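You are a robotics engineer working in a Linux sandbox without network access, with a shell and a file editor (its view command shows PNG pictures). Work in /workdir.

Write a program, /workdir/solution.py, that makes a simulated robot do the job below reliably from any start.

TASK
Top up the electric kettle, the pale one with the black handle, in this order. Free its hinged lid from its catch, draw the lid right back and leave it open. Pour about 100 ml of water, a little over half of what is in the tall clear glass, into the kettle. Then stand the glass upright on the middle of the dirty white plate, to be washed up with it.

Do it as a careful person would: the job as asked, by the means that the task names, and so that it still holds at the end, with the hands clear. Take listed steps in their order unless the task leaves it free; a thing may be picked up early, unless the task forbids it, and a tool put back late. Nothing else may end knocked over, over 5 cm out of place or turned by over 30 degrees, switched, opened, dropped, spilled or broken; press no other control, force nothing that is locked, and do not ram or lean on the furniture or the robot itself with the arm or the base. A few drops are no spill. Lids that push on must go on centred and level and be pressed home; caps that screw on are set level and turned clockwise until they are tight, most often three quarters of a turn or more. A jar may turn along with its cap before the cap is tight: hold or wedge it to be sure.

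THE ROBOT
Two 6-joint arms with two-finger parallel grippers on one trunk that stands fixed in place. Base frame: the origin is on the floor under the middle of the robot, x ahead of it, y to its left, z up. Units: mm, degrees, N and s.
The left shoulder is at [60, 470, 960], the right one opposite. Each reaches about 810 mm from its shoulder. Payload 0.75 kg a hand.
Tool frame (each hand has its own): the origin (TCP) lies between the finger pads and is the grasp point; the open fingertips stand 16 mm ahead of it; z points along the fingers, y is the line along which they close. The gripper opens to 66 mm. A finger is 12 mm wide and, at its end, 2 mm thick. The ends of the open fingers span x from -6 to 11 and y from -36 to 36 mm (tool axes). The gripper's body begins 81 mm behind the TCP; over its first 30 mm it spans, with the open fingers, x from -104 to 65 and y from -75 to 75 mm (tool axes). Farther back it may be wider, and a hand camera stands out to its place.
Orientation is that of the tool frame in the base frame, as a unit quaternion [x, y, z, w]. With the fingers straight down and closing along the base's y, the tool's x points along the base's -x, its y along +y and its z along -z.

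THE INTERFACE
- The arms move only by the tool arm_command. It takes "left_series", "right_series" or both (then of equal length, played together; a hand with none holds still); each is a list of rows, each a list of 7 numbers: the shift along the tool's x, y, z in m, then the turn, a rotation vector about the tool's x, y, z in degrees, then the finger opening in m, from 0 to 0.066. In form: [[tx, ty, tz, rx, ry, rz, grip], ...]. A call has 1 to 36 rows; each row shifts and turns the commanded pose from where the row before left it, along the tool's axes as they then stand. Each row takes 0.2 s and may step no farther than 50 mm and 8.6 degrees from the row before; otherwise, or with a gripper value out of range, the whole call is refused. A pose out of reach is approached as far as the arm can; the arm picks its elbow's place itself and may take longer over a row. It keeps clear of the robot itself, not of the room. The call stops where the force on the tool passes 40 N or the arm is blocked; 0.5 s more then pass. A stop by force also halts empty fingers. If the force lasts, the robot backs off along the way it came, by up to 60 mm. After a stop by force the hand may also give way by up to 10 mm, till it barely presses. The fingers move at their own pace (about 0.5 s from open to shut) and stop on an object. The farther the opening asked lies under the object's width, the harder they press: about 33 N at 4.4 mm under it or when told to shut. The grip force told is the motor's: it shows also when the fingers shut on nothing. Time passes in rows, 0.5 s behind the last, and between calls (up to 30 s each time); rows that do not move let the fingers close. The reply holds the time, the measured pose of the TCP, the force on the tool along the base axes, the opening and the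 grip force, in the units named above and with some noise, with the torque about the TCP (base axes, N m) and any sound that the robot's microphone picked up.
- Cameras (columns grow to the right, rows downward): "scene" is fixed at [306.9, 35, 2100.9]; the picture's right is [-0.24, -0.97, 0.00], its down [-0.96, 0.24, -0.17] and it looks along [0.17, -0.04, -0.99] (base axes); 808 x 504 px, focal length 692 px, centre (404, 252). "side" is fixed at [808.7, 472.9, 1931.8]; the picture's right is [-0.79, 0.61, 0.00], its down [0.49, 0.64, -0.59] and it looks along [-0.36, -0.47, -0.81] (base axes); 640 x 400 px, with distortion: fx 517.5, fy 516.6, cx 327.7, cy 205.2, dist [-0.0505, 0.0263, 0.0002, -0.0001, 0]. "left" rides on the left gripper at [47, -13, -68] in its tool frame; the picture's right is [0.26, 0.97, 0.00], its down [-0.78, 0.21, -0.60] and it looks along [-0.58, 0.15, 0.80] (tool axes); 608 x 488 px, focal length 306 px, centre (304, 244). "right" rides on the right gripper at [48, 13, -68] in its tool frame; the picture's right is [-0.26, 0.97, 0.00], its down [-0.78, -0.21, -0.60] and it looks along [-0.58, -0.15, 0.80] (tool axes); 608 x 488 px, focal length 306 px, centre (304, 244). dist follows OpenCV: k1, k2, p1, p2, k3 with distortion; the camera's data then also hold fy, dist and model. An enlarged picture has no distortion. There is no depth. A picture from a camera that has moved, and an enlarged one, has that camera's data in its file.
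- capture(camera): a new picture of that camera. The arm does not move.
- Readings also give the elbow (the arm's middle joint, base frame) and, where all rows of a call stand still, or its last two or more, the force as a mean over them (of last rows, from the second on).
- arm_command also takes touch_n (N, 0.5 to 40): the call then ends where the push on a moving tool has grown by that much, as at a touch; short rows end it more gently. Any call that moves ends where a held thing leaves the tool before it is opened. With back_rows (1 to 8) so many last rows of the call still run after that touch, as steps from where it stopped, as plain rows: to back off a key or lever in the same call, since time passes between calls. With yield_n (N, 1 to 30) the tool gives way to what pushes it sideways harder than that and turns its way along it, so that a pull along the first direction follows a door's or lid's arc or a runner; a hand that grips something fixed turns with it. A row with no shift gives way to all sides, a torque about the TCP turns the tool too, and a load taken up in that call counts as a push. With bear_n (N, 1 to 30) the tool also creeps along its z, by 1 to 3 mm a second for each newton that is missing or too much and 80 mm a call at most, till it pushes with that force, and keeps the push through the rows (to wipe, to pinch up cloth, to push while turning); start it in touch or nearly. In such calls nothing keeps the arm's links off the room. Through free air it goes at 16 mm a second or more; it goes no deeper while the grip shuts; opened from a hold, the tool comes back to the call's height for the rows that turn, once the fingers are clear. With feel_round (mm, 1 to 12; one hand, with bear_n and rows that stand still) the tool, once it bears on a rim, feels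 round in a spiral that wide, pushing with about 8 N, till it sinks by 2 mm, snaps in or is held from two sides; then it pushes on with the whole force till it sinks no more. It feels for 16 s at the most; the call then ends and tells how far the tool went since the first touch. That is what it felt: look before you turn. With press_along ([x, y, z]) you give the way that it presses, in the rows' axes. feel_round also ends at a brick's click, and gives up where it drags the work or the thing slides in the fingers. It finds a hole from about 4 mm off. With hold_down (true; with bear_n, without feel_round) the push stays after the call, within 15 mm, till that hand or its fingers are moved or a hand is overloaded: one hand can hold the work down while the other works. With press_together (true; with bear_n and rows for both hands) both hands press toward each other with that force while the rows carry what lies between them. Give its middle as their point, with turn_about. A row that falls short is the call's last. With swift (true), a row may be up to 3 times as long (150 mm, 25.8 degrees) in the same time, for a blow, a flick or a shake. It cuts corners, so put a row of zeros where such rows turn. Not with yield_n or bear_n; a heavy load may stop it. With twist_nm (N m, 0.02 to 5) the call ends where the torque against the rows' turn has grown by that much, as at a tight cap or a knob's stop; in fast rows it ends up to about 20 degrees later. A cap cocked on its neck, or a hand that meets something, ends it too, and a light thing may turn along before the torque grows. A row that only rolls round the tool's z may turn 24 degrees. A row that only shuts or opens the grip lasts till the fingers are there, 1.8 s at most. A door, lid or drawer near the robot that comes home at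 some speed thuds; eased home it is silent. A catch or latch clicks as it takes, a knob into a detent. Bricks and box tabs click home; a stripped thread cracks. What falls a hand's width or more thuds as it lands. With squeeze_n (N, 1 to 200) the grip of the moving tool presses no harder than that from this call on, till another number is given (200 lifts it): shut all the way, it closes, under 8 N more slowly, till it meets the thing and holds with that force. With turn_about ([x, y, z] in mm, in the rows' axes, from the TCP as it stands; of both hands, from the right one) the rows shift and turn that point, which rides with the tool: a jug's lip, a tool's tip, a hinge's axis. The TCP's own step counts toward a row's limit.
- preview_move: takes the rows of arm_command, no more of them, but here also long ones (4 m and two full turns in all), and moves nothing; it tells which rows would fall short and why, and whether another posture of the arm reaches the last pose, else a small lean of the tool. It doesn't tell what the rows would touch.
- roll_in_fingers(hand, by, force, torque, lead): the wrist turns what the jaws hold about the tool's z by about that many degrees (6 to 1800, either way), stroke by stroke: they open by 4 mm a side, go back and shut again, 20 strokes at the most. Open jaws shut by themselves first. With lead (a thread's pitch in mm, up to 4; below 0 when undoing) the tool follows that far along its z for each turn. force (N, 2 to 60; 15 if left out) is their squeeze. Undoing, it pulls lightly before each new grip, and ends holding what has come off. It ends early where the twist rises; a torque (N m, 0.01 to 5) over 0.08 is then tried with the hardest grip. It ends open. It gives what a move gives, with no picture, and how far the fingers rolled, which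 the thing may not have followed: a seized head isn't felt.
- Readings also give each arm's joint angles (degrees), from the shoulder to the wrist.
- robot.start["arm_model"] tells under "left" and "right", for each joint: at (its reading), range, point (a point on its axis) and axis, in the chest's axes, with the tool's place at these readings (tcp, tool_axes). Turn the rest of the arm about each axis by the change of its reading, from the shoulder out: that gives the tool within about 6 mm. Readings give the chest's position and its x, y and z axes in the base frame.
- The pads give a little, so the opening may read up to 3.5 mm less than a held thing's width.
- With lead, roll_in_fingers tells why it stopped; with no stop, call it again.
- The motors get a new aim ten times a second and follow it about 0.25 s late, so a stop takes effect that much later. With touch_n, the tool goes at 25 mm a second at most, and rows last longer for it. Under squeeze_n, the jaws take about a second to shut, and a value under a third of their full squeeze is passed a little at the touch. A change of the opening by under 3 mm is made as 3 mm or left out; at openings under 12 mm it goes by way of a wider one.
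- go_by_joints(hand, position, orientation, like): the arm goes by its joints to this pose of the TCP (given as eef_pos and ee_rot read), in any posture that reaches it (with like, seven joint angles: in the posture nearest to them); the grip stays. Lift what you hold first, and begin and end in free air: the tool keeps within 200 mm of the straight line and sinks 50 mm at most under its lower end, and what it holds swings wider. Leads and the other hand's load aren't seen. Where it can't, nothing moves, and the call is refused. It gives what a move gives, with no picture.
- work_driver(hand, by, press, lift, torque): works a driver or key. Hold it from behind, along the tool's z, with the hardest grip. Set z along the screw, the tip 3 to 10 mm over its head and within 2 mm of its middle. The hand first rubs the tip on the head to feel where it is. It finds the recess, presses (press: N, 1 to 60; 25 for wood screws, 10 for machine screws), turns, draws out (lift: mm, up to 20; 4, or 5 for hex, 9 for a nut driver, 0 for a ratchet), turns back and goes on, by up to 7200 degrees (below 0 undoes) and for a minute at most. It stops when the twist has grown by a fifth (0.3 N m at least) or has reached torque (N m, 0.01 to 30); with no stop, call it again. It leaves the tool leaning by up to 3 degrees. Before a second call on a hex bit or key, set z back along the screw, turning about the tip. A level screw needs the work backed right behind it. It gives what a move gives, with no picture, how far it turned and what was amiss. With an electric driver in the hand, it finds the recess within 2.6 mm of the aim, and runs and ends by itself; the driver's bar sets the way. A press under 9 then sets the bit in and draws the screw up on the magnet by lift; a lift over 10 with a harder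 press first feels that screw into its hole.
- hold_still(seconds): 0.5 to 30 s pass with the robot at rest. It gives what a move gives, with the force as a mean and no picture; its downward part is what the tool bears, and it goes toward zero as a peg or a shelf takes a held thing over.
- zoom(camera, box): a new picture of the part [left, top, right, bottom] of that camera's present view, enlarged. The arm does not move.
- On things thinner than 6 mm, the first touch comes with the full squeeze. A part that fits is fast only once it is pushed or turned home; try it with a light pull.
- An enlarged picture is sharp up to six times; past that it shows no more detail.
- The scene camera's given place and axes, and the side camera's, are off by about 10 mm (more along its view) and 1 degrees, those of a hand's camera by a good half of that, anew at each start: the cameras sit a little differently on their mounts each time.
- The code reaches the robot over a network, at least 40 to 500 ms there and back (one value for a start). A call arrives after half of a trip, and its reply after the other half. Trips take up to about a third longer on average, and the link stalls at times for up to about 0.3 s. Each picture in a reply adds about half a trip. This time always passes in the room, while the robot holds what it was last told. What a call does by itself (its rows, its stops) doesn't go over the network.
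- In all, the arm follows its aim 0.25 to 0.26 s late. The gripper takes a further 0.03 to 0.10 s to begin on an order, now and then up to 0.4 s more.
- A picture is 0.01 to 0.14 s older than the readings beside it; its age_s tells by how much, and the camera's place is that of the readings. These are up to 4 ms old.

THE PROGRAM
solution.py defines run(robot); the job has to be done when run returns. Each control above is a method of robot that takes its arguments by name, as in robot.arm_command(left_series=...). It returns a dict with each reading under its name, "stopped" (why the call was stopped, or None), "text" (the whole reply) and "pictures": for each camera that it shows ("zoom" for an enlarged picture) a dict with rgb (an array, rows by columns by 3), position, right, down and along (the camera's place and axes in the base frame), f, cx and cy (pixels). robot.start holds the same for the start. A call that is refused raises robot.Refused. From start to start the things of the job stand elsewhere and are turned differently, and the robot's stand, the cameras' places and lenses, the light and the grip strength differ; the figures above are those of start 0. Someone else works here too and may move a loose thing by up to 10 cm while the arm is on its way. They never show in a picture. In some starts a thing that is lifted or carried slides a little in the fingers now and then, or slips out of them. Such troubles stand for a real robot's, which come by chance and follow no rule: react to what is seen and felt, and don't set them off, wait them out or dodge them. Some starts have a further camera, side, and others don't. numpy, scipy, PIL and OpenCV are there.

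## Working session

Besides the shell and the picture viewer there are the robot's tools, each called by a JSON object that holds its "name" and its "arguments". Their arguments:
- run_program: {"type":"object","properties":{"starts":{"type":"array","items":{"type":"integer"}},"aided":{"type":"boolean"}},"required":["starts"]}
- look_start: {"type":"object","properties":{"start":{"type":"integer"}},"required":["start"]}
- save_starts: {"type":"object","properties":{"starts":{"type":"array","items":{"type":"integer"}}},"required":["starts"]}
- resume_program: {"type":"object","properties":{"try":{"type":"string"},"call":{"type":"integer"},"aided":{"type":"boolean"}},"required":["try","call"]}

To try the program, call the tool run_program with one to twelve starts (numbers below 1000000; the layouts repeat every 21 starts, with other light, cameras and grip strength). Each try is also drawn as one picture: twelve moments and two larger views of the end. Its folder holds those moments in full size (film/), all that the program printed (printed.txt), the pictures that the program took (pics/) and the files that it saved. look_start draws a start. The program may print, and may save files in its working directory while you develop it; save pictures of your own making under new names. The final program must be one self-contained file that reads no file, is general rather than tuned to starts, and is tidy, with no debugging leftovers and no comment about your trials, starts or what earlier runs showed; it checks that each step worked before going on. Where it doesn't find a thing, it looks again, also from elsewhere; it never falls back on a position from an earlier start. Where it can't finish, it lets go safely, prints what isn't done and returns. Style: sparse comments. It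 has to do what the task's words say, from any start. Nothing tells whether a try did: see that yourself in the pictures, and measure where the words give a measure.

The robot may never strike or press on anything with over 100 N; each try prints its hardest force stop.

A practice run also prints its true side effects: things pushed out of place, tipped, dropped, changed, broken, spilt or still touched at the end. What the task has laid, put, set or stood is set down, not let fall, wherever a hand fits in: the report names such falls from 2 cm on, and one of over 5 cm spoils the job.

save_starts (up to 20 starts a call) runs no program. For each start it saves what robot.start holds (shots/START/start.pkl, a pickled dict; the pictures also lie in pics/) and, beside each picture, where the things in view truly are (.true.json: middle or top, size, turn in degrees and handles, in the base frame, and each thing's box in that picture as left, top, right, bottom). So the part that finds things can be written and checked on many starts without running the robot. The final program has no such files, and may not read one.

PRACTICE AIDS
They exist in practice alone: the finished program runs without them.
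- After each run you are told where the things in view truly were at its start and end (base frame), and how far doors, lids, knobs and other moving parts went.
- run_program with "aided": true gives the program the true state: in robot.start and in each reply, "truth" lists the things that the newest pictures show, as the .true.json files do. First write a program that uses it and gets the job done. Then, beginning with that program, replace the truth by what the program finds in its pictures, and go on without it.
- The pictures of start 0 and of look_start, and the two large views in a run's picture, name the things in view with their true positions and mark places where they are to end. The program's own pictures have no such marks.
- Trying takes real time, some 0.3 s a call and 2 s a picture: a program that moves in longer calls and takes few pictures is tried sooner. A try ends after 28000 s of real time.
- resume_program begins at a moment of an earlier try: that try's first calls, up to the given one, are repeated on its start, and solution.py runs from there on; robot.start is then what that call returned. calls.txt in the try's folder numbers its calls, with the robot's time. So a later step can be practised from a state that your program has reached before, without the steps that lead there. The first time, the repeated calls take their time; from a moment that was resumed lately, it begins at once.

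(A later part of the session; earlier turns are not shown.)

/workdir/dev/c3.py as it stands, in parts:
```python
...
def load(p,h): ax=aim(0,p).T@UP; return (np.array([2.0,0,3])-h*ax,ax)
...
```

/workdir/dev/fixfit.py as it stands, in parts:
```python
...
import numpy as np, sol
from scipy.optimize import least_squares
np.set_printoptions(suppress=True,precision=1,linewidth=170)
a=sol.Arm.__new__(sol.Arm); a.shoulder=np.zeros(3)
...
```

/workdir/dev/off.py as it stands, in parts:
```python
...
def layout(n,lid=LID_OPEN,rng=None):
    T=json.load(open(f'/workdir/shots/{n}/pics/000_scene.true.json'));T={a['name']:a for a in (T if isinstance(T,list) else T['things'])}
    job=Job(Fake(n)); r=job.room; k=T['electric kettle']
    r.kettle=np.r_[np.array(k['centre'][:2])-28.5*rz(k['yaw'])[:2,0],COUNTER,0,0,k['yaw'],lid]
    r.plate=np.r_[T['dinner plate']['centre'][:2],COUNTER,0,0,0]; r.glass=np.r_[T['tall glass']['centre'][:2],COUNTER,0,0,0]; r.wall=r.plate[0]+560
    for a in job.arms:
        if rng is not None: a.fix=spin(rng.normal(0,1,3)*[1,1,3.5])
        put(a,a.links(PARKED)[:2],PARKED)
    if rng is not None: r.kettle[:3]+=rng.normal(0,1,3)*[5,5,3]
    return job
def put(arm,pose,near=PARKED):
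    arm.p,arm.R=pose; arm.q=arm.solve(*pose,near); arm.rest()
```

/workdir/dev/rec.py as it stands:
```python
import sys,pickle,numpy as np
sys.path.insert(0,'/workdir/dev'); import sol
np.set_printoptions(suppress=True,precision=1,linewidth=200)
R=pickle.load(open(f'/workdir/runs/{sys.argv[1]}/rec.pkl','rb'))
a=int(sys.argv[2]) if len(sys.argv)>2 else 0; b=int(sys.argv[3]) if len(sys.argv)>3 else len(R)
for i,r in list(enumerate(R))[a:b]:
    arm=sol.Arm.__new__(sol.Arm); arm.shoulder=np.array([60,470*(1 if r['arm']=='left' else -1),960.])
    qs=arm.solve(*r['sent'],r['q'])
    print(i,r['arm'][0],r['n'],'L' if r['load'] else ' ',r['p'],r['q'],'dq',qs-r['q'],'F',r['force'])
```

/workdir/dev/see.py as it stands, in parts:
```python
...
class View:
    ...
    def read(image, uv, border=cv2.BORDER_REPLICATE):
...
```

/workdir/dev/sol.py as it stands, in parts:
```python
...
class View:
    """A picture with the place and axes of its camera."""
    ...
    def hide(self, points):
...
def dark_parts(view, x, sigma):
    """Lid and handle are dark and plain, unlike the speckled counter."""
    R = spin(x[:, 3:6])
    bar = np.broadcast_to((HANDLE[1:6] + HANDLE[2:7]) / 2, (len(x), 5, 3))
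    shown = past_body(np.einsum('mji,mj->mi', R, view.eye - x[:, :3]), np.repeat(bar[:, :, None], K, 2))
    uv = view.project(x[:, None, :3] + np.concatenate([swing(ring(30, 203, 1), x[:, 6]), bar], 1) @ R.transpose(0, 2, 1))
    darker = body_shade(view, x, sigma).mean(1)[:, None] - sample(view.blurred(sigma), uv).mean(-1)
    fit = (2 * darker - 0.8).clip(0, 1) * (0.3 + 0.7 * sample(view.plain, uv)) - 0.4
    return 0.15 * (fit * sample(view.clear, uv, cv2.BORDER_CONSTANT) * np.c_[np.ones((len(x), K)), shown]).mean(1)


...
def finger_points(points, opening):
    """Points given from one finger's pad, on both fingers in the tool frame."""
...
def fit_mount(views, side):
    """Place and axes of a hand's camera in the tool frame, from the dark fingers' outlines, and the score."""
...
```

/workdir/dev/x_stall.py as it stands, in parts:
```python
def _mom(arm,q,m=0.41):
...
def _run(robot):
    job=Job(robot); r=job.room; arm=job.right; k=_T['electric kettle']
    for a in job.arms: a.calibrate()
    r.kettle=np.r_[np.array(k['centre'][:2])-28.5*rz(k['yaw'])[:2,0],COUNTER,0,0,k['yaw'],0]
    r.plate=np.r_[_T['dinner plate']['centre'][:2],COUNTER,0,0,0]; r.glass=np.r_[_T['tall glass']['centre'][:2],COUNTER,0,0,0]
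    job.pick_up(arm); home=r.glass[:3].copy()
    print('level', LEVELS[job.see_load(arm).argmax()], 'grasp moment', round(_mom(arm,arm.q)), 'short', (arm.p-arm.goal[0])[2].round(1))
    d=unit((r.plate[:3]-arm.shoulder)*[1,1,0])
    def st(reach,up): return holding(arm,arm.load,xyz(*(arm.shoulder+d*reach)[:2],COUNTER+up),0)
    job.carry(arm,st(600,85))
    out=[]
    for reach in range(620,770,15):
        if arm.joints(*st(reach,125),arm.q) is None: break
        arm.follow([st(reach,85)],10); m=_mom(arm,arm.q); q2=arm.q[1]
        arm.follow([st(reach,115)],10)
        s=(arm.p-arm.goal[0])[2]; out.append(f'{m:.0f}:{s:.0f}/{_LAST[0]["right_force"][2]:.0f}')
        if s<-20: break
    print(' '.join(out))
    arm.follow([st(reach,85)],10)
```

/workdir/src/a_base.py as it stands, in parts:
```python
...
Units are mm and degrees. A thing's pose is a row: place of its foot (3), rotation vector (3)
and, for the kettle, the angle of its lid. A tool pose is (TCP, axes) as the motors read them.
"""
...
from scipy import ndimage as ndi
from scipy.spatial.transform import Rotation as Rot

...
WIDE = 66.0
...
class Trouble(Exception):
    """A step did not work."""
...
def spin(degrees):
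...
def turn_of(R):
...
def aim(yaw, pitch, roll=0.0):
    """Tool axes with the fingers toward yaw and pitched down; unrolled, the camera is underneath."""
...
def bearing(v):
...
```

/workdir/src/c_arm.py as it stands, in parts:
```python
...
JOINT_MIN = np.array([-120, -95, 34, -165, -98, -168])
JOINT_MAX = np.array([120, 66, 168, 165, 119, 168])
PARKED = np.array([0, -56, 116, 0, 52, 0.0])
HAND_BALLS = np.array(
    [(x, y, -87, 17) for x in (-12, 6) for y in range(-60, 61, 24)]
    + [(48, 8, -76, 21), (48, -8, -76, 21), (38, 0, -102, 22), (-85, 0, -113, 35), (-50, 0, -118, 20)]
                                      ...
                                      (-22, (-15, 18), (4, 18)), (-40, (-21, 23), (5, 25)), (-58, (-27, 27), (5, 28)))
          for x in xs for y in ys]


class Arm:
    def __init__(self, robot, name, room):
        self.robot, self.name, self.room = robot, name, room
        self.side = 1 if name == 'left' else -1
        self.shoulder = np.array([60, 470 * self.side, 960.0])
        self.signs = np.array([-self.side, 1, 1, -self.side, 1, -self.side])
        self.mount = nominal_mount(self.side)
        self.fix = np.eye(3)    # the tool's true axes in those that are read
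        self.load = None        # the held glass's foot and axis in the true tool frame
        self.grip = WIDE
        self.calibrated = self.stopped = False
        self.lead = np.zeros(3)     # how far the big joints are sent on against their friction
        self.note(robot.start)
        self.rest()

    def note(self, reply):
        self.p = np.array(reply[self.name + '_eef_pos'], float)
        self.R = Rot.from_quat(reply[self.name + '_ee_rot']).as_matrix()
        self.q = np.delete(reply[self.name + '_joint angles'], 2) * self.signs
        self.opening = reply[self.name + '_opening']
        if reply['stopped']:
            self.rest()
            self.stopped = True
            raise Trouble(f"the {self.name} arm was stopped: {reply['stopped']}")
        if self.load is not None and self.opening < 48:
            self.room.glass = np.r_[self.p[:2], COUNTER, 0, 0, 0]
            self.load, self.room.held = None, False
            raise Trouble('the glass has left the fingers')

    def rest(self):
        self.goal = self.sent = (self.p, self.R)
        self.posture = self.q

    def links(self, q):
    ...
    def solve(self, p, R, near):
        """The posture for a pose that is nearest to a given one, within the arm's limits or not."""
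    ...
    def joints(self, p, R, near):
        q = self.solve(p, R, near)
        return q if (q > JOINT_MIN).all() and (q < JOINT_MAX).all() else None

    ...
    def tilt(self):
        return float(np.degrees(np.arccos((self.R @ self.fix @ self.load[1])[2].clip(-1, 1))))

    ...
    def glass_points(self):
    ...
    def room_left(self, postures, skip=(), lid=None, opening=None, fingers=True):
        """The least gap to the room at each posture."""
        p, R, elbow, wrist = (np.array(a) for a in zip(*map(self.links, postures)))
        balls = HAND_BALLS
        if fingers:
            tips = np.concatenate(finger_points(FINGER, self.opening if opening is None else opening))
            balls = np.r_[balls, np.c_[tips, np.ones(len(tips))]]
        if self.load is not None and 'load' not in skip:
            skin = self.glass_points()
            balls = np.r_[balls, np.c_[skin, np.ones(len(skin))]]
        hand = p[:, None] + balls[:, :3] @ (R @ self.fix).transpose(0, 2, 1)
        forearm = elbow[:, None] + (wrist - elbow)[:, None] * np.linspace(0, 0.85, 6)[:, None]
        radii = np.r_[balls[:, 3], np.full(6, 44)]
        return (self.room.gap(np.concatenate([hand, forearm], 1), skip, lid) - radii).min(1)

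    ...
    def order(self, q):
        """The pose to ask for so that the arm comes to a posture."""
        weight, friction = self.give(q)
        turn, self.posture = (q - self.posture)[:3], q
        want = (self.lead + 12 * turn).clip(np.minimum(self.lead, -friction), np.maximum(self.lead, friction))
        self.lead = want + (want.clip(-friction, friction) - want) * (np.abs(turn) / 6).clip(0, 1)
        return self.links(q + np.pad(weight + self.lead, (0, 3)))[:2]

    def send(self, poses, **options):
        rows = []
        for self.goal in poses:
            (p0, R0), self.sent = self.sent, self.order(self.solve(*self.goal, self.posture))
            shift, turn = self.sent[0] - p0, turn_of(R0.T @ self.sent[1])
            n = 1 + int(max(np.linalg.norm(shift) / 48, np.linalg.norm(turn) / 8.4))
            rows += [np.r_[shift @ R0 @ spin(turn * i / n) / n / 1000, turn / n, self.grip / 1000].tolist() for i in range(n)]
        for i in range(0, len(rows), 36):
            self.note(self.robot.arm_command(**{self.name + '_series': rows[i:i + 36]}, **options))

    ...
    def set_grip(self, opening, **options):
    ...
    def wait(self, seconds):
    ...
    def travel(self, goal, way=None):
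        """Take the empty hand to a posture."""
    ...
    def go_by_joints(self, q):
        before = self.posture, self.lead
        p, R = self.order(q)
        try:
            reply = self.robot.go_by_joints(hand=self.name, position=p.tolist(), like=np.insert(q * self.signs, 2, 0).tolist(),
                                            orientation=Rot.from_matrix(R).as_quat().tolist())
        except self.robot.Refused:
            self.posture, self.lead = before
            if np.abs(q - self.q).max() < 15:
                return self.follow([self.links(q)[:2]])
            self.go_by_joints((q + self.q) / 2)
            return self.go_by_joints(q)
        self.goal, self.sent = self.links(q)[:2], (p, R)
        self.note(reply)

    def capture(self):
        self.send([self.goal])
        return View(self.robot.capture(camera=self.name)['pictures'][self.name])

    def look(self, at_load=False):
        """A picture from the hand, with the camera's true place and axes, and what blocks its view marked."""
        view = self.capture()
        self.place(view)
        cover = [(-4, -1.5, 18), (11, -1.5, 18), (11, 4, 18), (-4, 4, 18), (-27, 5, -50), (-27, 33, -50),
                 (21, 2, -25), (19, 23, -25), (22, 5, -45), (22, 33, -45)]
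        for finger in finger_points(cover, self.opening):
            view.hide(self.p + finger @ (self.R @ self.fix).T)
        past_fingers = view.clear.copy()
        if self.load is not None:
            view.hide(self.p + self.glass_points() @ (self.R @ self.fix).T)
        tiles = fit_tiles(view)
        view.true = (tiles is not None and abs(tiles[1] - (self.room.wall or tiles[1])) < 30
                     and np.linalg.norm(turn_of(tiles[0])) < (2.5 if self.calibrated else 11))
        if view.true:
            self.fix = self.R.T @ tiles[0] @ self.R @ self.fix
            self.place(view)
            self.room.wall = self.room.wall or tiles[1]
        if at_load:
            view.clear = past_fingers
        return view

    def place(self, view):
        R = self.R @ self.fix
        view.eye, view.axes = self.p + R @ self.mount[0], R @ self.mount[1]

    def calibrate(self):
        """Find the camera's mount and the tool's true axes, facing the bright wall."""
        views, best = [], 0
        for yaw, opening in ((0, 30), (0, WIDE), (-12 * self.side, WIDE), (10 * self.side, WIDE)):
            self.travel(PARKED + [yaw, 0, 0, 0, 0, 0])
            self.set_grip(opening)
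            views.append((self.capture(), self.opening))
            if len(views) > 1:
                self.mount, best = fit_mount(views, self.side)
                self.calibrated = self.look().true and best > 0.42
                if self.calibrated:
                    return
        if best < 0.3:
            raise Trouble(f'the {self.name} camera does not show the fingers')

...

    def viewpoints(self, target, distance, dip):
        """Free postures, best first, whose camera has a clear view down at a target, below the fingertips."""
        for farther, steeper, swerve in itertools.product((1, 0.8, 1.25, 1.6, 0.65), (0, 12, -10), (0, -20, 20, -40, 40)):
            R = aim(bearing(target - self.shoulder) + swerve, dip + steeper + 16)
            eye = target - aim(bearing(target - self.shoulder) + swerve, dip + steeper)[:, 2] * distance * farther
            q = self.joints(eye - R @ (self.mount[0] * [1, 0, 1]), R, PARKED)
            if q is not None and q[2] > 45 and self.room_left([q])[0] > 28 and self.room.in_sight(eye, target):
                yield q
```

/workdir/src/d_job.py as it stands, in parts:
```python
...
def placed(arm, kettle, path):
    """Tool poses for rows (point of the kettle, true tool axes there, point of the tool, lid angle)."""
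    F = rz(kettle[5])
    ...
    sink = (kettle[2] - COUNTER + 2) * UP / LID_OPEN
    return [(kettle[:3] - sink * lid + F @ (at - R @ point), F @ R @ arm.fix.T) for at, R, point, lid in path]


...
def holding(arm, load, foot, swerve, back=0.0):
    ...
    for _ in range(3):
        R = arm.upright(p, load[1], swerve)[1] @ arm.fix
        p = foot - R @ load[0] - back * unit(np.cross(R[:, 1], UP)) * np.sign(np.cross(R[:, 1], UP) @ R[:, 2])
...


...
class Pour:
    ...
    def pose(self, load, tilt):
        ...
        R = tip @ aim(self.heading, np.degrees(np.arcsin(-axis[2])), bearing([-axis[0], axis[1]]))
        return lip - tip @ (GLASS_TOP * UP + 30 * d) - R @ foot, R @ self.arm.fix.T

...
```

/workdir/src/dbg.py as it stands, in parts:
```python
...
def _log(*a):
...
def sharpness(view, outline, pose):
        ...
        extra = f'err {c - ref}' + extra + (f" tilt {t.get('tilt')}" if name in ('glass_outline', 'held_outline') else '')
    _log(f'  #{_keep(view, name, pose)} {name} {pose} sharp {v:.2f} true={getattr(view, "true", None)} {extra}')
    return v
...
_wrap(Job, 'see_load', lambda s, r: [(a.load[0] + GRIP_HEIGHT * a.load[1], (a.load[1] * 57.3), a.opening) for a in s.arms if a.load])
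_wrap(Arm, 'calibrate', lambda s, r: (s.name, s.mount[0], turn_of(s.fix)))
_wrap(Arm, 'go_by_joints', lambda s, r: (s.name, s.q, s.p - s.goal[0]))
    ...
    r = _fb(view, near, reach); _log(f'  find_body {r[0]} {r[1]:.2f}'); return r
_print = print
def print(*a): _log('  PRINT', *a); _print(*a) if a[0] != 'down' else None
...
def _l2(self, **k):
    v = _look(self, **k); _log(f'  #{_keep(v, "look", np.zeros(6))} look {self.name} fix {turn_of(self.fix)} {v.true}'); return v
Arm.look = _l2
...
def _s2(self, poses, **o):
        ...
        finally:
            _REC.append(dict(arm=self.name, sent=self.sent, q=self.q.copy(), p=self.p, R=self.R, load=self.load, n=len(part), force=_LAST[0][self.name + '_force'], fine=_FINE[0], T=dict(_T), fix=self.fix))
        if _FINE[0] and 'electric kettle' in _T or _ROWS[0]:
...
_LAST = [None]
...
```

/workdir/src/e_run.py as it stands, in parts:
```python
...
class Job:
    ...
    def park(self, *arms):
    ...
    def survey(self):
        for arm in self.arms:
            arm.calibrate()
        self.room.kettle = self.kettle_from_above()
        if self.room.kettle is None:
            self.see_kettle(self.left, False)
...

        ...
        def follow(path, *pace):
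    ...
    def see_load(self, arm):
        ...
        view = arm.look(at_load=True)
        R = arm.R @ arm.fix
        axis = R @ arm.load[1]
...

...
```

```bash
cd /workdir; cp -r src src_v18; python3 - <<'E'
import re
def sub(f,a,b,n=1):
    s=open(f).read(); assert s.count(a)>=1,(f,a); 
    if n==1: assert s.count(a)==1,(f,a,s.count(a))
    open(f,'w').write(s.replace(a,b))
c='src/c_arm.py'
sub(c,"""PARKED = np.array([0, -56, 116, 0, 52, 0.0])
""","""PARKED = np.array([0, -56, 116, 0, 52, 0.0])
FACING_WALL = np.array([PARKED, [0, -52, 131, 86, 36, 17], [0, -52, 131, -86, 36, -17], [0, -30, 74, 0, 88, 0]])
""")
sub(c,"""        self.fix = np.eye(3)    # the tool's true axes in those that are read
        self.load = None        # the held glass's foot and axis in the true tool frame
        self.grip = WIDE
""","""        self.offset = np.zeros(6)   # the joints' true angles less their readings
        self.load = None            # the held glass's foot and axis in the tool frame
        self.grip = WIDE
""")
sub(c,"""        self.p = np.array(reply[self.name + '_eef_pos'], float)
        self.R = Rot.from_quat(reply[self.name + '_ee_rot']).as_matrix()
        self.q = np.delete(reply[self.name + '_joint angles'], 2) * self.signs
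        self.opening""","""        read = np.delete(reply[self.name + '_joint angles'], 2) * self.signs
        self.reading = np.array(reply[self.name + '_eef_pos']), Rot.from_quat(reply[self.name + '_ee_rot']).as_matrix()
        self.q = read + self.offset
        p, self.R = self.links(self.q)[:2]
        self.p = p + self.reading[0] - self.links(read)[0]
        self.opening""")
sub(c,"""        self.goal = self.sent = (self.p, self.R)
        self.posture = self.q
""","""        self.goal, self.sent, self.posture = (self.p, self.R), self.reading, self.q
""")
sub(c,"return q if (q > JOINT_MIN).all() and (q < JOINT_MAX).all() else None","return q if (q - self.offset > JOINT_MIN).all() and (q - self.offset < JOINT_MAX).all() else None")
sub(c,"(self.R @ self.fix @ self.load[1])","(self.R @ self.load[1])")
sub(c,"(R @ self.fix).transpose(0, 2, 1)","R.transpose(0, 2, 1)")
sub(c,"return self.links(q + np.pad(weight + self.lead, (0, 3)))[:2]","return self.links(q - self.offset + np.pad(weight + self.lead, (0, 3)))[:2]")
sub(c,"""        rows = []
        for self.goal in poses:""","""        rows, self.posture = [], self.solve(*self.goal, self.q)
        for self.goal in poses:""")
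sub(c,"""            reply = self.robot.go_by_joints(hand=self.name, position=p.tolist(), like=np.insert(q * self.signs, 2, 0).tolist(),
                                            orientation=Rot.from_matrix(R).as_quat().tolist())""","""            reply = self.robot.go_by_joints(hand=self.name, position=p.tolist(), orientation=Rot.from_matrix(R).as_quat().tolist(),
                                            like=np.insert((q - self.offset) * self.signs, 2, 0).tolist())""")
s=open(c).read()
i=s.index("    def capture(self):"); j=s.index("    def viewpoints(")
s=s[:i]+'''    def look(self, at_load=False):
        """A picture from the hand, with the camera's true place and axes, and what blocks its view marked."""
        self.send([self.goal])
        view = View(self.robot.capture(camera=self.name)['pictures'][self.name])
        view.eye, view.axes = self.p + self.R @ self.mount[0], self.R @ self.mount[1]
        for finger in finger_points(FINGER_COVER, self.opening):
            view.hide(self.p + finger @ self.R.T)
        if self.load is not None and not at_load:
            view.hide(self.p + self.glass_points() @ self.R.T)
        return view

    def facing_wall(self, postures):
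        for yaw in (0, -12, 10):
            for q in postures:
                self.travel(q + [yaw * self.side, 0, 0, 0, 0, 0])
                yield

    def find_mount(self):
        """Find how the camera sits on the hand, from the dark fingers before the bright wall."""
        self.travel(PARKED)
        self.set_grip(30)
        views = [(self.look(), self.opening)]
        self.set_grip(WIDE)
        for _ in self.facing_wall([PARKED]):
            views.append((self.look(), self.opening))
            self.mount, value = fit_mount(views, self.side)
            if value > 0.42:
                break
        if value < 0.3:
            raise Trouble(f'the {self.name} camera does not show the fingers')

    def find_offsets(self):
        """Find by how much the joints' readings err, from the tiles on the wall."""
        def misses(x):
            offset, cant = np.insert(x[:5], 1, 0), spin([*x[5:], 0])
            return np.array([turn_of(R.T @ self.links(read + offset)[1] @ cant) for read, R, _ in seen])

        seen, x = [], np.zeros(7)
        for _ in self.facing_wall(FACING_WALL):
            tiles = fit_tiles(self.look())
            if tiles is None:
                continue
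            seen.append((self.q - self.offset, tiles[0] @ self.R, tiles[1]))
            x = least_squares(lambda x: np.r_[misses(x).ravel() / 0.4, x / [2, 3, 8, 5, 8, 0.8, 0.8]], x, loss='soft_l1').x
            change = np.insert(x[:5], 1, 0) - self.offset
            self.offset, self.q = self.offset + change, self.q + change
            self.goal = self.links(self.posture + change)[:2]
            good = np.linalg.norm(misses(x), axis=1) < 1
            if good.sum() == len(FACING_WALL):
                break
        if len(seen) < 3 or good.sum() < 3:
            raise Trouble(f'the {self.name} camera does not show the tiles')
        self.mount = tuple(spin([*x[5:], 0]) @ part for part in self.mount)
        self.room.wall = np.median([row[2] for row in seen])

    def calibrate(self):
        if not self.calibrated:
            self.find_mount()
            self.find_offsets()
            self.calibrated = True

    def upright(self, p, axis, swerve=0.0):
        """The pose at p that sets an axis of the tool upright, the fingers swerving from straight out."""
        return p, aim(bearing(p - self.shoulder) + swerve, np.degrees(np.arcsin(-axis[2])), bearing([-axis[0], axis[1]]))

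'''+s[j:]
s=s.replace("""          for x in xs for y in ys]
""","""          for x in xs for y in ys]
FINGER_COVER = [(-4, -1.5, 18), (11, -1.5, 18), (11, 4, 18), (-4, 4, 18), (-27, 5, -50), (-27, 33, -50),
                (21, 2, -25), (19, 23, -25), (22, 5, -45), (22, 33, -45)]
""")
open(c,'w').write(s)
d='src/d_job.py'
sub(d,"F @ R @ arm.fix.T)","F @ R)")
sub(d,"swerve)[1] @ arm.fix","swerve)[1]")
sub(d,"R @ foot, R @ self.arm.fix.T","R @ foot, R")
e='src/e_run.py'
sub(e,"R = arm.R @ arm.fix","R = arm.R")
sub(e,"""        for arm in self.arms:
            arm.calibrate()
""","""        for arm in self.arms:
            arm.calibrate()
            self.park(arm)
""")
sub('src/a_base.py',"from scipy.spatial","from scipy.optimize import least_squares\nfrom scipy.spatial")
sub('src/a_base.py',"A tool pose is (TCP, axes) as the motors read them.","A tool pose is (TCP, axes).")
g='src/dbg.py'
sub(g,"(s.name, s.mount[0], turn_of(s.fix))","(s.name, s.mount[0], s.offset, s.room.wall)")
sub(g,"look {self.name} fix {turn_of(self.fix)} {v.true}'); return v","look {self.name} q {self.q}'); _LOG[-1].update(q=self.q, R=self.R, p=self.p, offset=self.offset, arm=self.name); return v")
sub(g,", fix=self.fix))",", offset=self.offset))")
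sub(g,"""true={getattr(view, "true", None)} ""","")
sub(g,"_print = print","""_ft = fit_tiles
def fit_tiles(view):
    r = _ft(view); _log('  tiles', r and (turn_of(r[0]), round(r[1]))); return r
_ls = least_squares
def least_squares(f, x, **k):
    r = _ls(f, x, **k); _log('  offsets', r.x, 'resid', r.fun[:-7] * .4); return r
_print = print""")
sub('dev/off.py',"a.fix=spin(rng.normal(0,1,3)*[1,1,3.5])","a.offset=rng.normal(0,1,6)*[.7,0,.7,3,1.5,3]")
sub('dev/off.py',"arm.q=arm.solve(*pose,near); arm.rest()","arm.q=arm.solve(*pose,near); arm.reading=pose; arm.rest()")
sub('dev/rec.py',"qs=arm.solve(*r['sent'],r['q'])","qs=arm.solve(*r['sent'],r['q'])+r.get('offset',0)")
E
grep -n "\.fix\|\.true" src/*.py; python3 - <<'E'
import re
s=open('/workdir/dev/x_stall.py').read()
i=s.index("    out=[]")
s=s[:i]+'''    out=[]
    for reach in range(660,750,15):
        if arm.joints(*st(reach,125),arm.q) is None: break
        arm.follow([st(reach,85)],10); arm.wait(1); m=_mom(arm,arm.q); q2=arm.q[1]
        arm.follow([st(reach-22,90)],10)
        s=arm.posture[1]-arm.q[1]; out.append(f'{m:.0f}:{s:.1f}/{_LAST[0]["right_force"][2]:.0f}')
        if s<-3: break
    print(' '.join(out))
'''
s=s.replace("for a in job.arms: a.calibrate()","for a in job.arms: a.calibrate(); job.park(a)")
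open('/workdir/dev/x_stall.py','w').write(s)
E
sh dev/build.sh /workdir/dev/x_stall.py
```

```text
(no output)
```

{"name": "run_program", "arguments": {"starts": [4,16,1,8,7], "aided": true}}

```text
start 4: the program ran to its end; ended at 123 s after 101 calls; force stops 1, the hardest at 40 N; side effects: glass is still touched; glass does not stay where it was left; picture: runs/020_start4/film.png
truly, at the start (base frame, mm): kettle lid middle [411.0, 102.0, 1109.0], turned to -0.0 degrees (shut 0.0, open 82.0); tall glass middle [438.0, -144.0, 985.0], turned 158.0 degrees; electric kettle middle [428.0, 79.0, 1008.0], turned -53.0 degrees; plate top [430.0, -370.0, 916.0], turned -90.0 degrees; dinner plate middle [430.0, -370.0, 922.0], turned -90.0 degrees; dial middle [570.0, 570.0, 958.0], turned to 0.0 degrees (shut 0.0, open 355.0); dish brush middle [560.0, -555.0, 930.0], turned -82.0 degrees; kitchen timer middle [570.0, 570.0, 927.0], turned -65.0 degrees; fork middle [625.0, -555.0, 921.0], turned -87.0 degrees; cutlery drawer middle [489.0, -468.0, 774.0], slid to 0.0 (shut 0.0, open 420.0)
truly, at the end (base frame, mm): kettle lid middle [411.0, 102.0, 1109.0], turned to -0.0 degrees (shut 0.0, open 82.0); tall glass middle [743.0, -294.0, 1038.0], turned 132.0 degrees; electric kettle middle [428.0, 79.0, 1008.0], turned -53.0 degrees; plate top [430.0, -370.0, 916.0], turned -90.0 degrees; kitchen roll middle [930.0, -295.0, 1025.0], turned -90.0 degrees; sugar bowl lid middle [930.0, -170.0, 986.0], turned -90.0 degrees; sugar bowl middle [930.0, -170.0, 942.0], turned -90.0 degrees; sponge middle [830.0, -500.0, 926.0]; spray bottle trigger middle [945.0, -394.0, 1135.0], turned to -0.0 degrees (shut 0.0, open 20.0); spray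 bottle middle [950.0, -430.0, 1045.0], turned -82.0 degrees; mug middle [770.0, -60.0, 957.0], turned -115.0 degrees; lid middle [940.0, -50.0, 1017.0], turned -86.0 degrees; tea tin middle [940.0, -50.0, 966.0], turned -86.0 degrees; fork middle [625.0, -555.0, 921.0], turned -87.0 degrees; dinner plate middle [430.0, -370.0, 922.0], turned -90.0 degrees; teaspoon middle [680.0, 30.0, 917.0], turned 5.0 degrees
truly, parts that move: kettle lid turns from 0 (shut) to 82 (open) degrees: -0 at the start, -0 to -0 on the way, -0 at the end; dial turns from 0 (shut) to 355 (open) degrees: 0 at the start, 0 to 0 on the way, 0 at the end; cutlery drawer slides from 0 (shut) to 420 (open) mm: 0 at the start, 0 to 0 on the way, 0 at the end; kettle switch turns from 0 (shut) to 14 (open) degrees: -0 at the start, -0 to -0 on the way, -0 at the end; spray bottle trigger turns from 0 (shut) to 20 (open) degrees: -0 at the start, -0 to -0 on the way, -0 at the end
level 80.5 grasp moment 685 short -1.6
Traceback (most recent call last):
  File "solution.py", line 1631, in run
    try: _run(_Spy(robot))
         ~~~~^^^^^^^^^^^^^
  File "solution.py", line 1652, in _run
    arm.follow([st(reach-22,90)],10)
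    ~~~~~~~~~~^^^^^^^^^^^^^^^^^^^^^^
  File "solution.py", line 1564, in g
    try: r = f(self, *a, **k)
             ~^^^^^^^^^^^^^^^
  File "solution.py", line 758, in follow
    self.send(rows)
    ~~~~~~~~~^^^^^^
  File "solution.py", line 1621, in _s2
    try: _send(self, part, **o)
         ~~~~~^^^^^^^^^^^^^^^^^
  File "solution.py", line 743, in send
    self.note(self.robot.arm_command(**{self.name + '_series': rows[i:i + 36]}, **options))
    ~~~~~~~~~^^^^^^^^^^^^^^^^^^^^^^^^^^^^^^^^^^^^^^^^^^^^^^^^^^^^^^^^^^^^^^^^^^^^^^^^^^^^^^
  File "solution.py", line 1580, in _n2
    return _note(self, reply)
  File "solution.py", line 638, in note
    raise Trouble(f"the {self.name} arm was stopped: {reply['stopped']}")
<run_path>.Trouble: the right arm was stopped: stopped in row 5 (right hand): the force on the tool passed its limit at 40 N (the readings are from after the stop); the commanded pose is now the measured one

start 16: the program ran to its end; ended at 119 s after 102 calls; force stops 1, the hardest at 40 N; side effects: glass is still touched; picture: runs/020_start16/film.png
truly, at the start (base frame, mm): kettle lid middle [369.0, 92.0, 1109.0], turned to -0.0 degrees (shut 0.0, open 82.0); tall glass middle [532.0, -69.0, 985.0], turned -117.0 degrees; electric kettle middle [361.0, 65.0, 1008.0], turned -105.0 degrees; plate top [430.0, -320.0, 916.0], turned -90.0 degrees; dinner plate middle [430.0, -320.0, 922.0], turned -90.0 degrees; dish brush middle [560.0, -505.0, 930.0], turned -82.0 degrees; dial middle [570.0, 620.0, 958.0], turned to 0.0 degrees (shut 0.0, open 355.0); kitchen timer middle [570.0, 620.0, 927.0], turned -65.0 degrees; fork middle [625.0, -505.0, 921.0], turned -87.0 degrees; cutlery drawer middle [489.0, -418.0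, 774.0], slid to 0.0 (shut 0.0, open 420.0)
truly, at the end (base frame, mm): kettle lid middle [369.0, 92.0, 1109.0], turned to -0.0 degrees (shut 0.0, open 82.0); tall glass middle [722.0, -214.0, 1031.0], turned -136.0 degrees; electric kettle middle [361.0, 65.0, 1008.0], turned -105.0 degrees; plate top [430.0, -320.0, 916.0], turned -90.0 degrees; kitchen roll middle [930.0, -245.0, 1025.0], turned -90.0 degrees; mug middle [770.0, -10.0, 957.0], turned -115.0 degrees; sugar bowl lid middle [930.0, -120.0, 986.0], turned -90.0 degrees; sugar bowl middle [930.0, -120.0, 942.0], turned -90.0 degrees; sponge middle [830.0, -450.0, 926.0]; spray bottle trigger middle [945.0, -344.0, 1135.0], turned to -0.0 degrees (shut 0.0, open 20.0); spray bottle middle [950.0, -380.0, 1045.0], turned -82.0 degrees; lid middle [940.0, 0.0, 1017.0], turned -86.0 degrees; tea tin middle [940.0, 0.0, 966.0], turned -86.0 degrees; teaspoon middle [680.0, 80.0, 917.0], turned 5.0 degrees; dinner plate middle [430.0, -320.0, 922.0], turned -90.0 degrees; fork middle [625.0, -505.0, 921.0], turned -87.0 degrees
truly, parts that move: kettle lid turns from 0 (shut) to 82 (open) degrees: -0 at the start, -0 to -0 on the way, -0 at the end; dial turns from 0 (shut) to 355 (open) degrees: 0 at the start, 0 to 0 on the way, 0 at the end; cutlery drawer slides from 0 (shut) to 420 (open) mm: 0 at the start, 0 to 0 on the way, 0 at the end; kettle switch turns from 0 (shut) to 14 (open) degrees: -0 at the start, -0 to -0 on the way, -0 at the end; spray bottle trigger turns from 0 (shut) to 20 (open) degrees: -0 at the start, -0 to -0 on the way, -0 at the end
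level 81.5 grasp moment 950 short -4.0
Traceback (most recent call last):
  File "solution.py", line 1631, in run
    try: _run(_Spy(robot))
         ~~~~^^^^^^^^^^^^^
  File "solution.py", line 1652, in _run
    arm.follow([st(reach-22,90)],10)
    ~~~~~~~~~~^^^^^^^^^^^^^^^^^^^^^^
  File "solution.py", line 1564, in g
    try: r = f(self, *a, **k)
             ~^^^^^^^^^^^^^^^
  File "solution.py", line 758, in follow
    self.send(rows)
    ~~~~~~~~~^^^^^^
  File "solution.py", line 1621, in _s2
    try: _send(self, part, **o)
         ~~~~~^^^^^^^^^^^^^^^^^
  File "solution.py", line 743, in send
    self.note(self.robot.arm_command(**{self.name + '_series': rows[i:i + 36]}, **options))
    ~~~~~~~~~^^^^^^^^^^^^^^^^^^^^^^^^^^^^^^^^^^^^^^^^^^^^^^^^^^^^^^^^^^^^^^^^^^^^^^^^^^^^^^
  File "solution.py", line 1580, in _n2
    return _note(self, reply)
  File "solution.py", line 638, in note
    raise Trouble(f"the {self.name} arm was stopped: {reply['stopped']}")
<run_path>.Trouble: the right arm was stopped: stopped in row 5 (right hand): the force on the tool passed its limit at 40 N (the readings are from after the stop); the commanded pose is now the measured one

start 1: the program ran to its end; ended at 126 s after 101 calls; force stops 1, the hardest at 40 N; side effects: glass is still touched; picture: runs/020_start1/film.png
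truly, at the start (base frame, mm): kettle lid middle [589.0, 206.0, 1109.0], turned to -0.0 degrees (shut 0.0, open 82.0); tall glass middle [591.0, -119.0, 985.0], turned 101.0 degrees; electric kettle middle [580.0, 179.0, 1008.0], turned -106.0 degrees; plate top [530.0, -370.0, 916.0], turned -90.0 degrees; dinner plate middle [530.0, -370.0, 922.0], turned -90.0 degrees; kettle switch middle [481.0, 182.0, 932.0], turned to -0.0 degrees (shut 0.0, open 14.0); dial middle [670.0, 570.0, 958.0], turned to 0.0 degrees (shut 0.0, open 355.0); dish brush middle [660.0, -555.0, 930.0], turned -82.0 degrees; kitchen timer middle [670.0, 570.0, 927.0], turned -65.0 degrees
truly, at the end (base frame, mm): kettle lid middle [589.0, 206.0, 1109.0], turned to -0.0 degrees (shut 0.0, open 82.0); tall glass middle [753.0, -322.0, 1037.0], turned 80.0 degrees; electric kettle middle [580.0, 179.0, 1008.0], turned -106.0 degrees; plate top [530.0, -370.0, 916.0], turned -90.0 degrees; dinner plate middle [530.0, -370.0, 922.0], turned -90.0 degrees; sponge middle [930.0, -500.0, 926.0]; fork middle [725.0, -555.0, 921.0], turned -87.0 degrees; kitchen roll middle [1030.0, -295.0, 1025.0], turned -90.0 degrees; dish brush middle [660.0, -555.0, 930.0], turned -82.0 degrees; mug middle [870.0, -60.0, 957.0], turned -115.0 degrees; spray bottle trigger middle [1045.0, -394.0, 1135.0], turned to -0.0 degrees (shut 0.0, open 20.0); spray bottle middle [1050.0, -430.0, 1045.0], turned -82.0 degrees; sugar bowl lid middle [1030.0, -170.0, 986.0], turned -90.0 degrees; sugar bowl middle [1030.0, -170.0, 942.0], turned -90.0 degrees; cutlery drawer middle [589.0, -468.0, 774.0], slid to 0.0 (shut 0.0, open 420.0); teaspoon middle [780.0, 30.0, 917.0], turned 5.0 degrees
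truly, parts that move: kettle lid turns from 0 (shut) to 82 (open) degrees: -0 at the start, -0 to -0 on the way, -0 at the end; kettle switch turns from 0 (shut) to 14 (open) degrees: -0 at the start, -0 to -0 on the way, -0 at the end; dial turns from 0 (shut) to 355 (open) degrees: 0 at the start, 0 to 0 on the way, 0 at the end; cutlery drawer slides from 0 (shut) to 420 (open) mm: 0 at the start, 0 to 0 on the way, 0 at the end; spray bottle trigger turns from 0 (shut) to 20 (open) degrees: -0 at the start, -0 to -0 on the way, -0 at the end
level 83.0 grasp moment 981 short -4.5
Traceback (most recent call last):
  File "solution.py", line 1631, in run
    try: _run(_Spy(robot))
         ~~~~^^^^^^^^^^^^^
  File "solution.py", line 1652, in _run
    arm.follow([st(reach-22,90)],10)
    ~~~~~~~~~~^^^^^^^^^^^^^^^^^^^^^^
  File "solution.py", line 1564, in g
    try: r = f(self, *a, **k)
             ~^^^^^^^^^^^^^^^
  File "solution.py", line 758, in follow
    self.send(rows)
    ~~~~~~~~~^^^^^^
  File "solution.py", line 1621, in _s2
    try: _send(self, part, **o)
         ~~~~~^^^^^^^^^^^^^^^^^
  File "solution.py", line 743, in send
    self.note(self.robot.arm_command(**{self.name + '_series': rows[i:i + 36]}, **options))
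    ~~~~~~~~~^^^^^^^^^^^^^^^^^^^^^^^^^^^^^^^^^^^^^^^^^^^^^^^^^^^^^^^^^^^^^^^^^^^^^^^^^^^^^^
  File "solution.py", line 1580, in _n2
    return _note(self, reply)
  File "solution.py", line 638, in note
    raise Trouble(f"the {self.name} arm was stopped: {reply['stopped']}")
<run_path>.Trouble: the right arm was stopped: stopped in row 4 (right hand): the force on the tool passed its limit at 40 N (the readings are from after the stop); the commanded pose is now the measured one

start 8: the program ran to its end; ended at 143 s after 101 calls; force stops 1, the hardest at 40 N; side effects: glass is still touched; picture: runs/020_start8/film.png
truly, at the start (base frame, mm): kettle lid middle [403.0, 176.0, 1109.0], turned to -0.0 degrees (shut 0.0, open 82.0); tall glass middle [429.0, -13.0, 985.0], turned -7.0 degrees; electric kettle middle [431.0, 182.0, 1008.0], turned 14.0 degrees; plate top [430.0, -270.0, 916.0], turned -90.0 degrees; dinner plate middle [430.0, -270.0, 922.0], turned -90.0 degrees; dish brush middle [560.0, -455.0, 930.0], turned -82.0 degrees; dial middle [570.0, 670.0, 958.0], turned to 0.0 degrees (shut 0.0, open 355.0); kitchen timer middle [570.0, 670.0, 927.0], turned -65.0 degrees; fork middle [625.0, -455.0, 921.0], turned -87.0 degrees; cutlery drawer middle [489.0, -369.0, 774.0], slid to 0.0 (shut 0.0, open 420.0)
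truly, at the end (base frame, mm): kettle lid middle [403.0, 176.0, 1109.0], turned to -0.0 degrees (shut 0.0, open 82.0); tall glass middle [680.0, -129.0, 1037.0], turned -29.0 degrees; electric kettle middle [431.0, 182.0, 1008.0], turned 14.0 degrees; plate top [430.0, -270.0, 916.0], turned -90.0 degrees; mug middle [770.0, 40.0, 957.0], turned -115.0 degrees; kitchen roll middle [930.0, -195.0, 1025.0], turned -90.0 degrees; sugar bowl lid middle [930.0, -70.0, 986.0], turned -90.0 degrees; sugar bowl middle [930.0, -70.0, 942.0], turned -90.0 degrees; teaspoon middle [680.0, 130.0, 917.0], turned 5.0 degrees; dinner plate middle [430.0, -270.0, 922.0], turned -90.0 degrees; kettle switch middle [476.0, 94.0, 932.0], turned to -0.0 degrees (shut 0.0, open 14.0); lid middle [940.0, 50.0, 1017.0], turned -86.0 degrees; sponge middle [830.0, -400.0, 926.0]; tea tin middle [940.0, 50.0, 966.0], turned -86.0 degrees; spray bottle trigger middle [945.0, -294.0, 1135.0], turned to -0.0 degrees (shut 0.0, open 20.0); spray bottle middle [950.0, -330.0, 1045.0], turned -82.0 degrees
truly, parts that move: kettle lid turns from 0 (shut) to 82 (open) degrees: -0 at the start, -0 to -0 on the way, -0 at the end; dial turns from 0 (shut) to 355 (open) degrees: 0 at the start, 0 to 0 on the way, 0 at the end; cutlery drawer slides from 0 (shut) to 420 (open) mm: 0 at the start, 0 to 0 on the way, 0 at the end; kettle switch turns from 0 (shut) to 14 (open) degrees: -0 at the start, -0 to -0 on the way, -0 at the end; spray bottle trigger turns from 0 (shut) to 20 (open) degrees: -0 at the start, -0 to -0 on the way, -0 at the end
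level 82.0 grasp moment 879 short -2.0
Traceback (most recent call last):
  File "solution.py", line 1631, in run
    try: _run(_Spy(robot))
         ~~~~^^^^^^^^^^^^^
  File "solution.py", line 1652, in _run
    arm.follow([st(reach-22,90)],10)
    ~~~~~~~~~~^^^^^^^^^^^^^^^^^^^^^^
  File "solution.py", line 1564, in g
    try: r = f(self, *a, **k)
             ~^^^^^^^^^^^^^^^
  File "solution.py", line 758, in follow
    self.send(rows)
    ~~~~~~~~~^^^^^^
  File "solution.py", line 1621, in _s2
    try: _send(self, part, **o)
         ~~~~~^^^^^^^^^^^^^^^^^
  File "solution.py", line 743, in send
    self.note(self.robot.arm_command(**{self.name + '_series': rows[i:i + 36]}, **options))
    ~~~~~~~~~^^^^^^^^^^^^^^^^^^^^^^^^^^^^^^^^^^^^^^^^^^^^^^^^^^^^^^^^^^^^^^^^^^^^^^^^^^^^^^
  File "solution.py", line 1580, in _n2
    return _note(self, reply)
  File "solution.py", line 638, in note
    raise Trouble(f"the {self.name} arm was stopped: {reply['stopped']}")
<run_path>.Trouble: the right arm was stopped: stopped in row 4 (right hand): the force on the tool passed its limit at 40 N (the readings are from after the stop); the commanded pose is now the measured one

start 7: the program ran to its end; ended at 161 s after 131 calls; force stops 1, the hardest at 40 N; side effects: glass is still touched; picture: runs/020_start7/film.png
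truly, at the start (base frame, mm): kettle lid middle [367.0, 38.0, 1109.0], turned to -0.0 degrees (shut 0.0, open 82.0); tall glass middle [519.0, -167.0, 985.0], turned 144.0 degrees; electric kettle middle [390.0, 54.0, 1008.0], turned 37.0 degrees; plate top [430.0, -370.0, 916.0], turned -90.0 degrees; dinner plate middle [430.0, -370.0, 922.0], turned -90.0 degrees; dial middle [570.0, 570.0, 958.0], turned to 0.0 degrees (shut 0.0, open 355.0); dish brush middle [560.0, -555.0, 930.0], turned -82.0 degrees; kitchen timer middle [570.0, 570.0, 927.0], turned -65.0 degrees; fork middle [625.0, -555.0, 921.0], turned -87.0 degrees; cutlery drawer middle [489.0, -468.0, 774.0], slid to 0.0 (shut 0.0, open 420.0)
truly, at the end (base frame, mm): kettle lid middle [367.0, 38.0, 1109.0], turned to -0.0 degrees (shut 0.0, open 82.0); tall glass middle [743.0, -287.0, 1037.0], turned 124.0 degrees; electric kettle middle [390.0, 54.0, 1008.0], turned 37.0 degrees; plate top [430.0, -370.0, 916.0], turned -90.0 degrees; kitchen roll middle [930.0, -295.0, 1025.0], turned -90.0 degrees; sugar bowl lid middle [930.0, -170.0, 986.0], turned -90.0 degrees; sugar bowl middle [930.0, -170.0, 942.0], turned -90.0 degrees; mug middle [770.0, -60.0, 957.0], turned -115.0 degrees; sponge middle [830.0, -500.0, 926.0]; spray bottle middle [950.0, -430.0, 1045.0], turned -82.0 degrees; lid middle [940.0, -50.0, 1017.0], turned -86.0 degrees; tea tin middle [940.0, -50.0, 966.0], turned -86.0 degrees; fork middle [625.0, -555.0, 921.0], turned -87.0 degrees; dinner plate middle [430.0, -370.0, 922.0], turned -90.0 degrees; teaspoon middle [680.0, 30.0, 917.0], turned 5.0 degrees; dish brush middle [560.0, -555.0, 930.0], turned -82.0 degrees
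truly, parts that move: kettle lid turns from 0 (shut) to 82 (open) degrees: -0 at the start, -0 to -0 on the way, -0 at the end; dial turns from 0 (shut) to 355 (open) degrees: 0 at the start, 0 to 0 on the way, 0 at the end; cutlery drawer slides from 0 (shut) to 420 (open) mm: 0 at the start, 0 to 0 on the way, 0 at the end; kettle switch turns from 0 (shut) to 14 (open) degrees: -0 at the start, -0 to -0 on the way, -0 at the end; spray bottle trigger turns from 0 (shut) to 20 (open) degrees: -0 at the start, -0 to -0 on the way, -0 at the end
level 83.25 grasp moment 792 short -2.4
Traceback (most recent call last):
  File "solution.py", line 1631, in run
    try: _run(_Spy(robot))
         ~~~~^^^^^^^^^^^^^
  File "solution.py", line 1652, in _run
    arm.follow([st(reach-22,90)],10)
    ~~~~~~~~~~^^^^^^^^^^^^^^^^^^^^^^
  File "solution.py", line 1564, in g
    try: r = f(self, *a, **k)
             ~^^^^^^^^^^^^^^^
  File "solution.py", line 758, in follow
    self.send(rows)
    ~~~~~~~~~^^^^^^
  File "solution.py", line 1621, in _s2
    try: _send(self, part, **o)
         ~~~~~^^^^^^^^^^^^^^^^^
  File "solution.py", line 743, in send
    self.note(self.robot.arm_command(**{self.name + '_series': rows[i:i + 36]}, **options))
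    ~~~~~~~~~^^^^^^^^^^^^^^^^^^^^^^^^^^^^^^^^^^^^^^^^^^^^^^^^^^^^^^^^^^^^^^^^^^^^^^^^^^^^^^
  File "solution.py", line 1580, in _n2
    return _note(self, reply)
  File "solution.py", line 638, in note
    raise Trouble(f"the {self.name} arm was stopped: {reply['stopped']}")
<run_path>.Trouble: the right arm was stopped: stopped in row 4 (right hand): the force on the tool passed its limit at 40 N (the readings are from after the stop); the commanded pose is now the measured one
```

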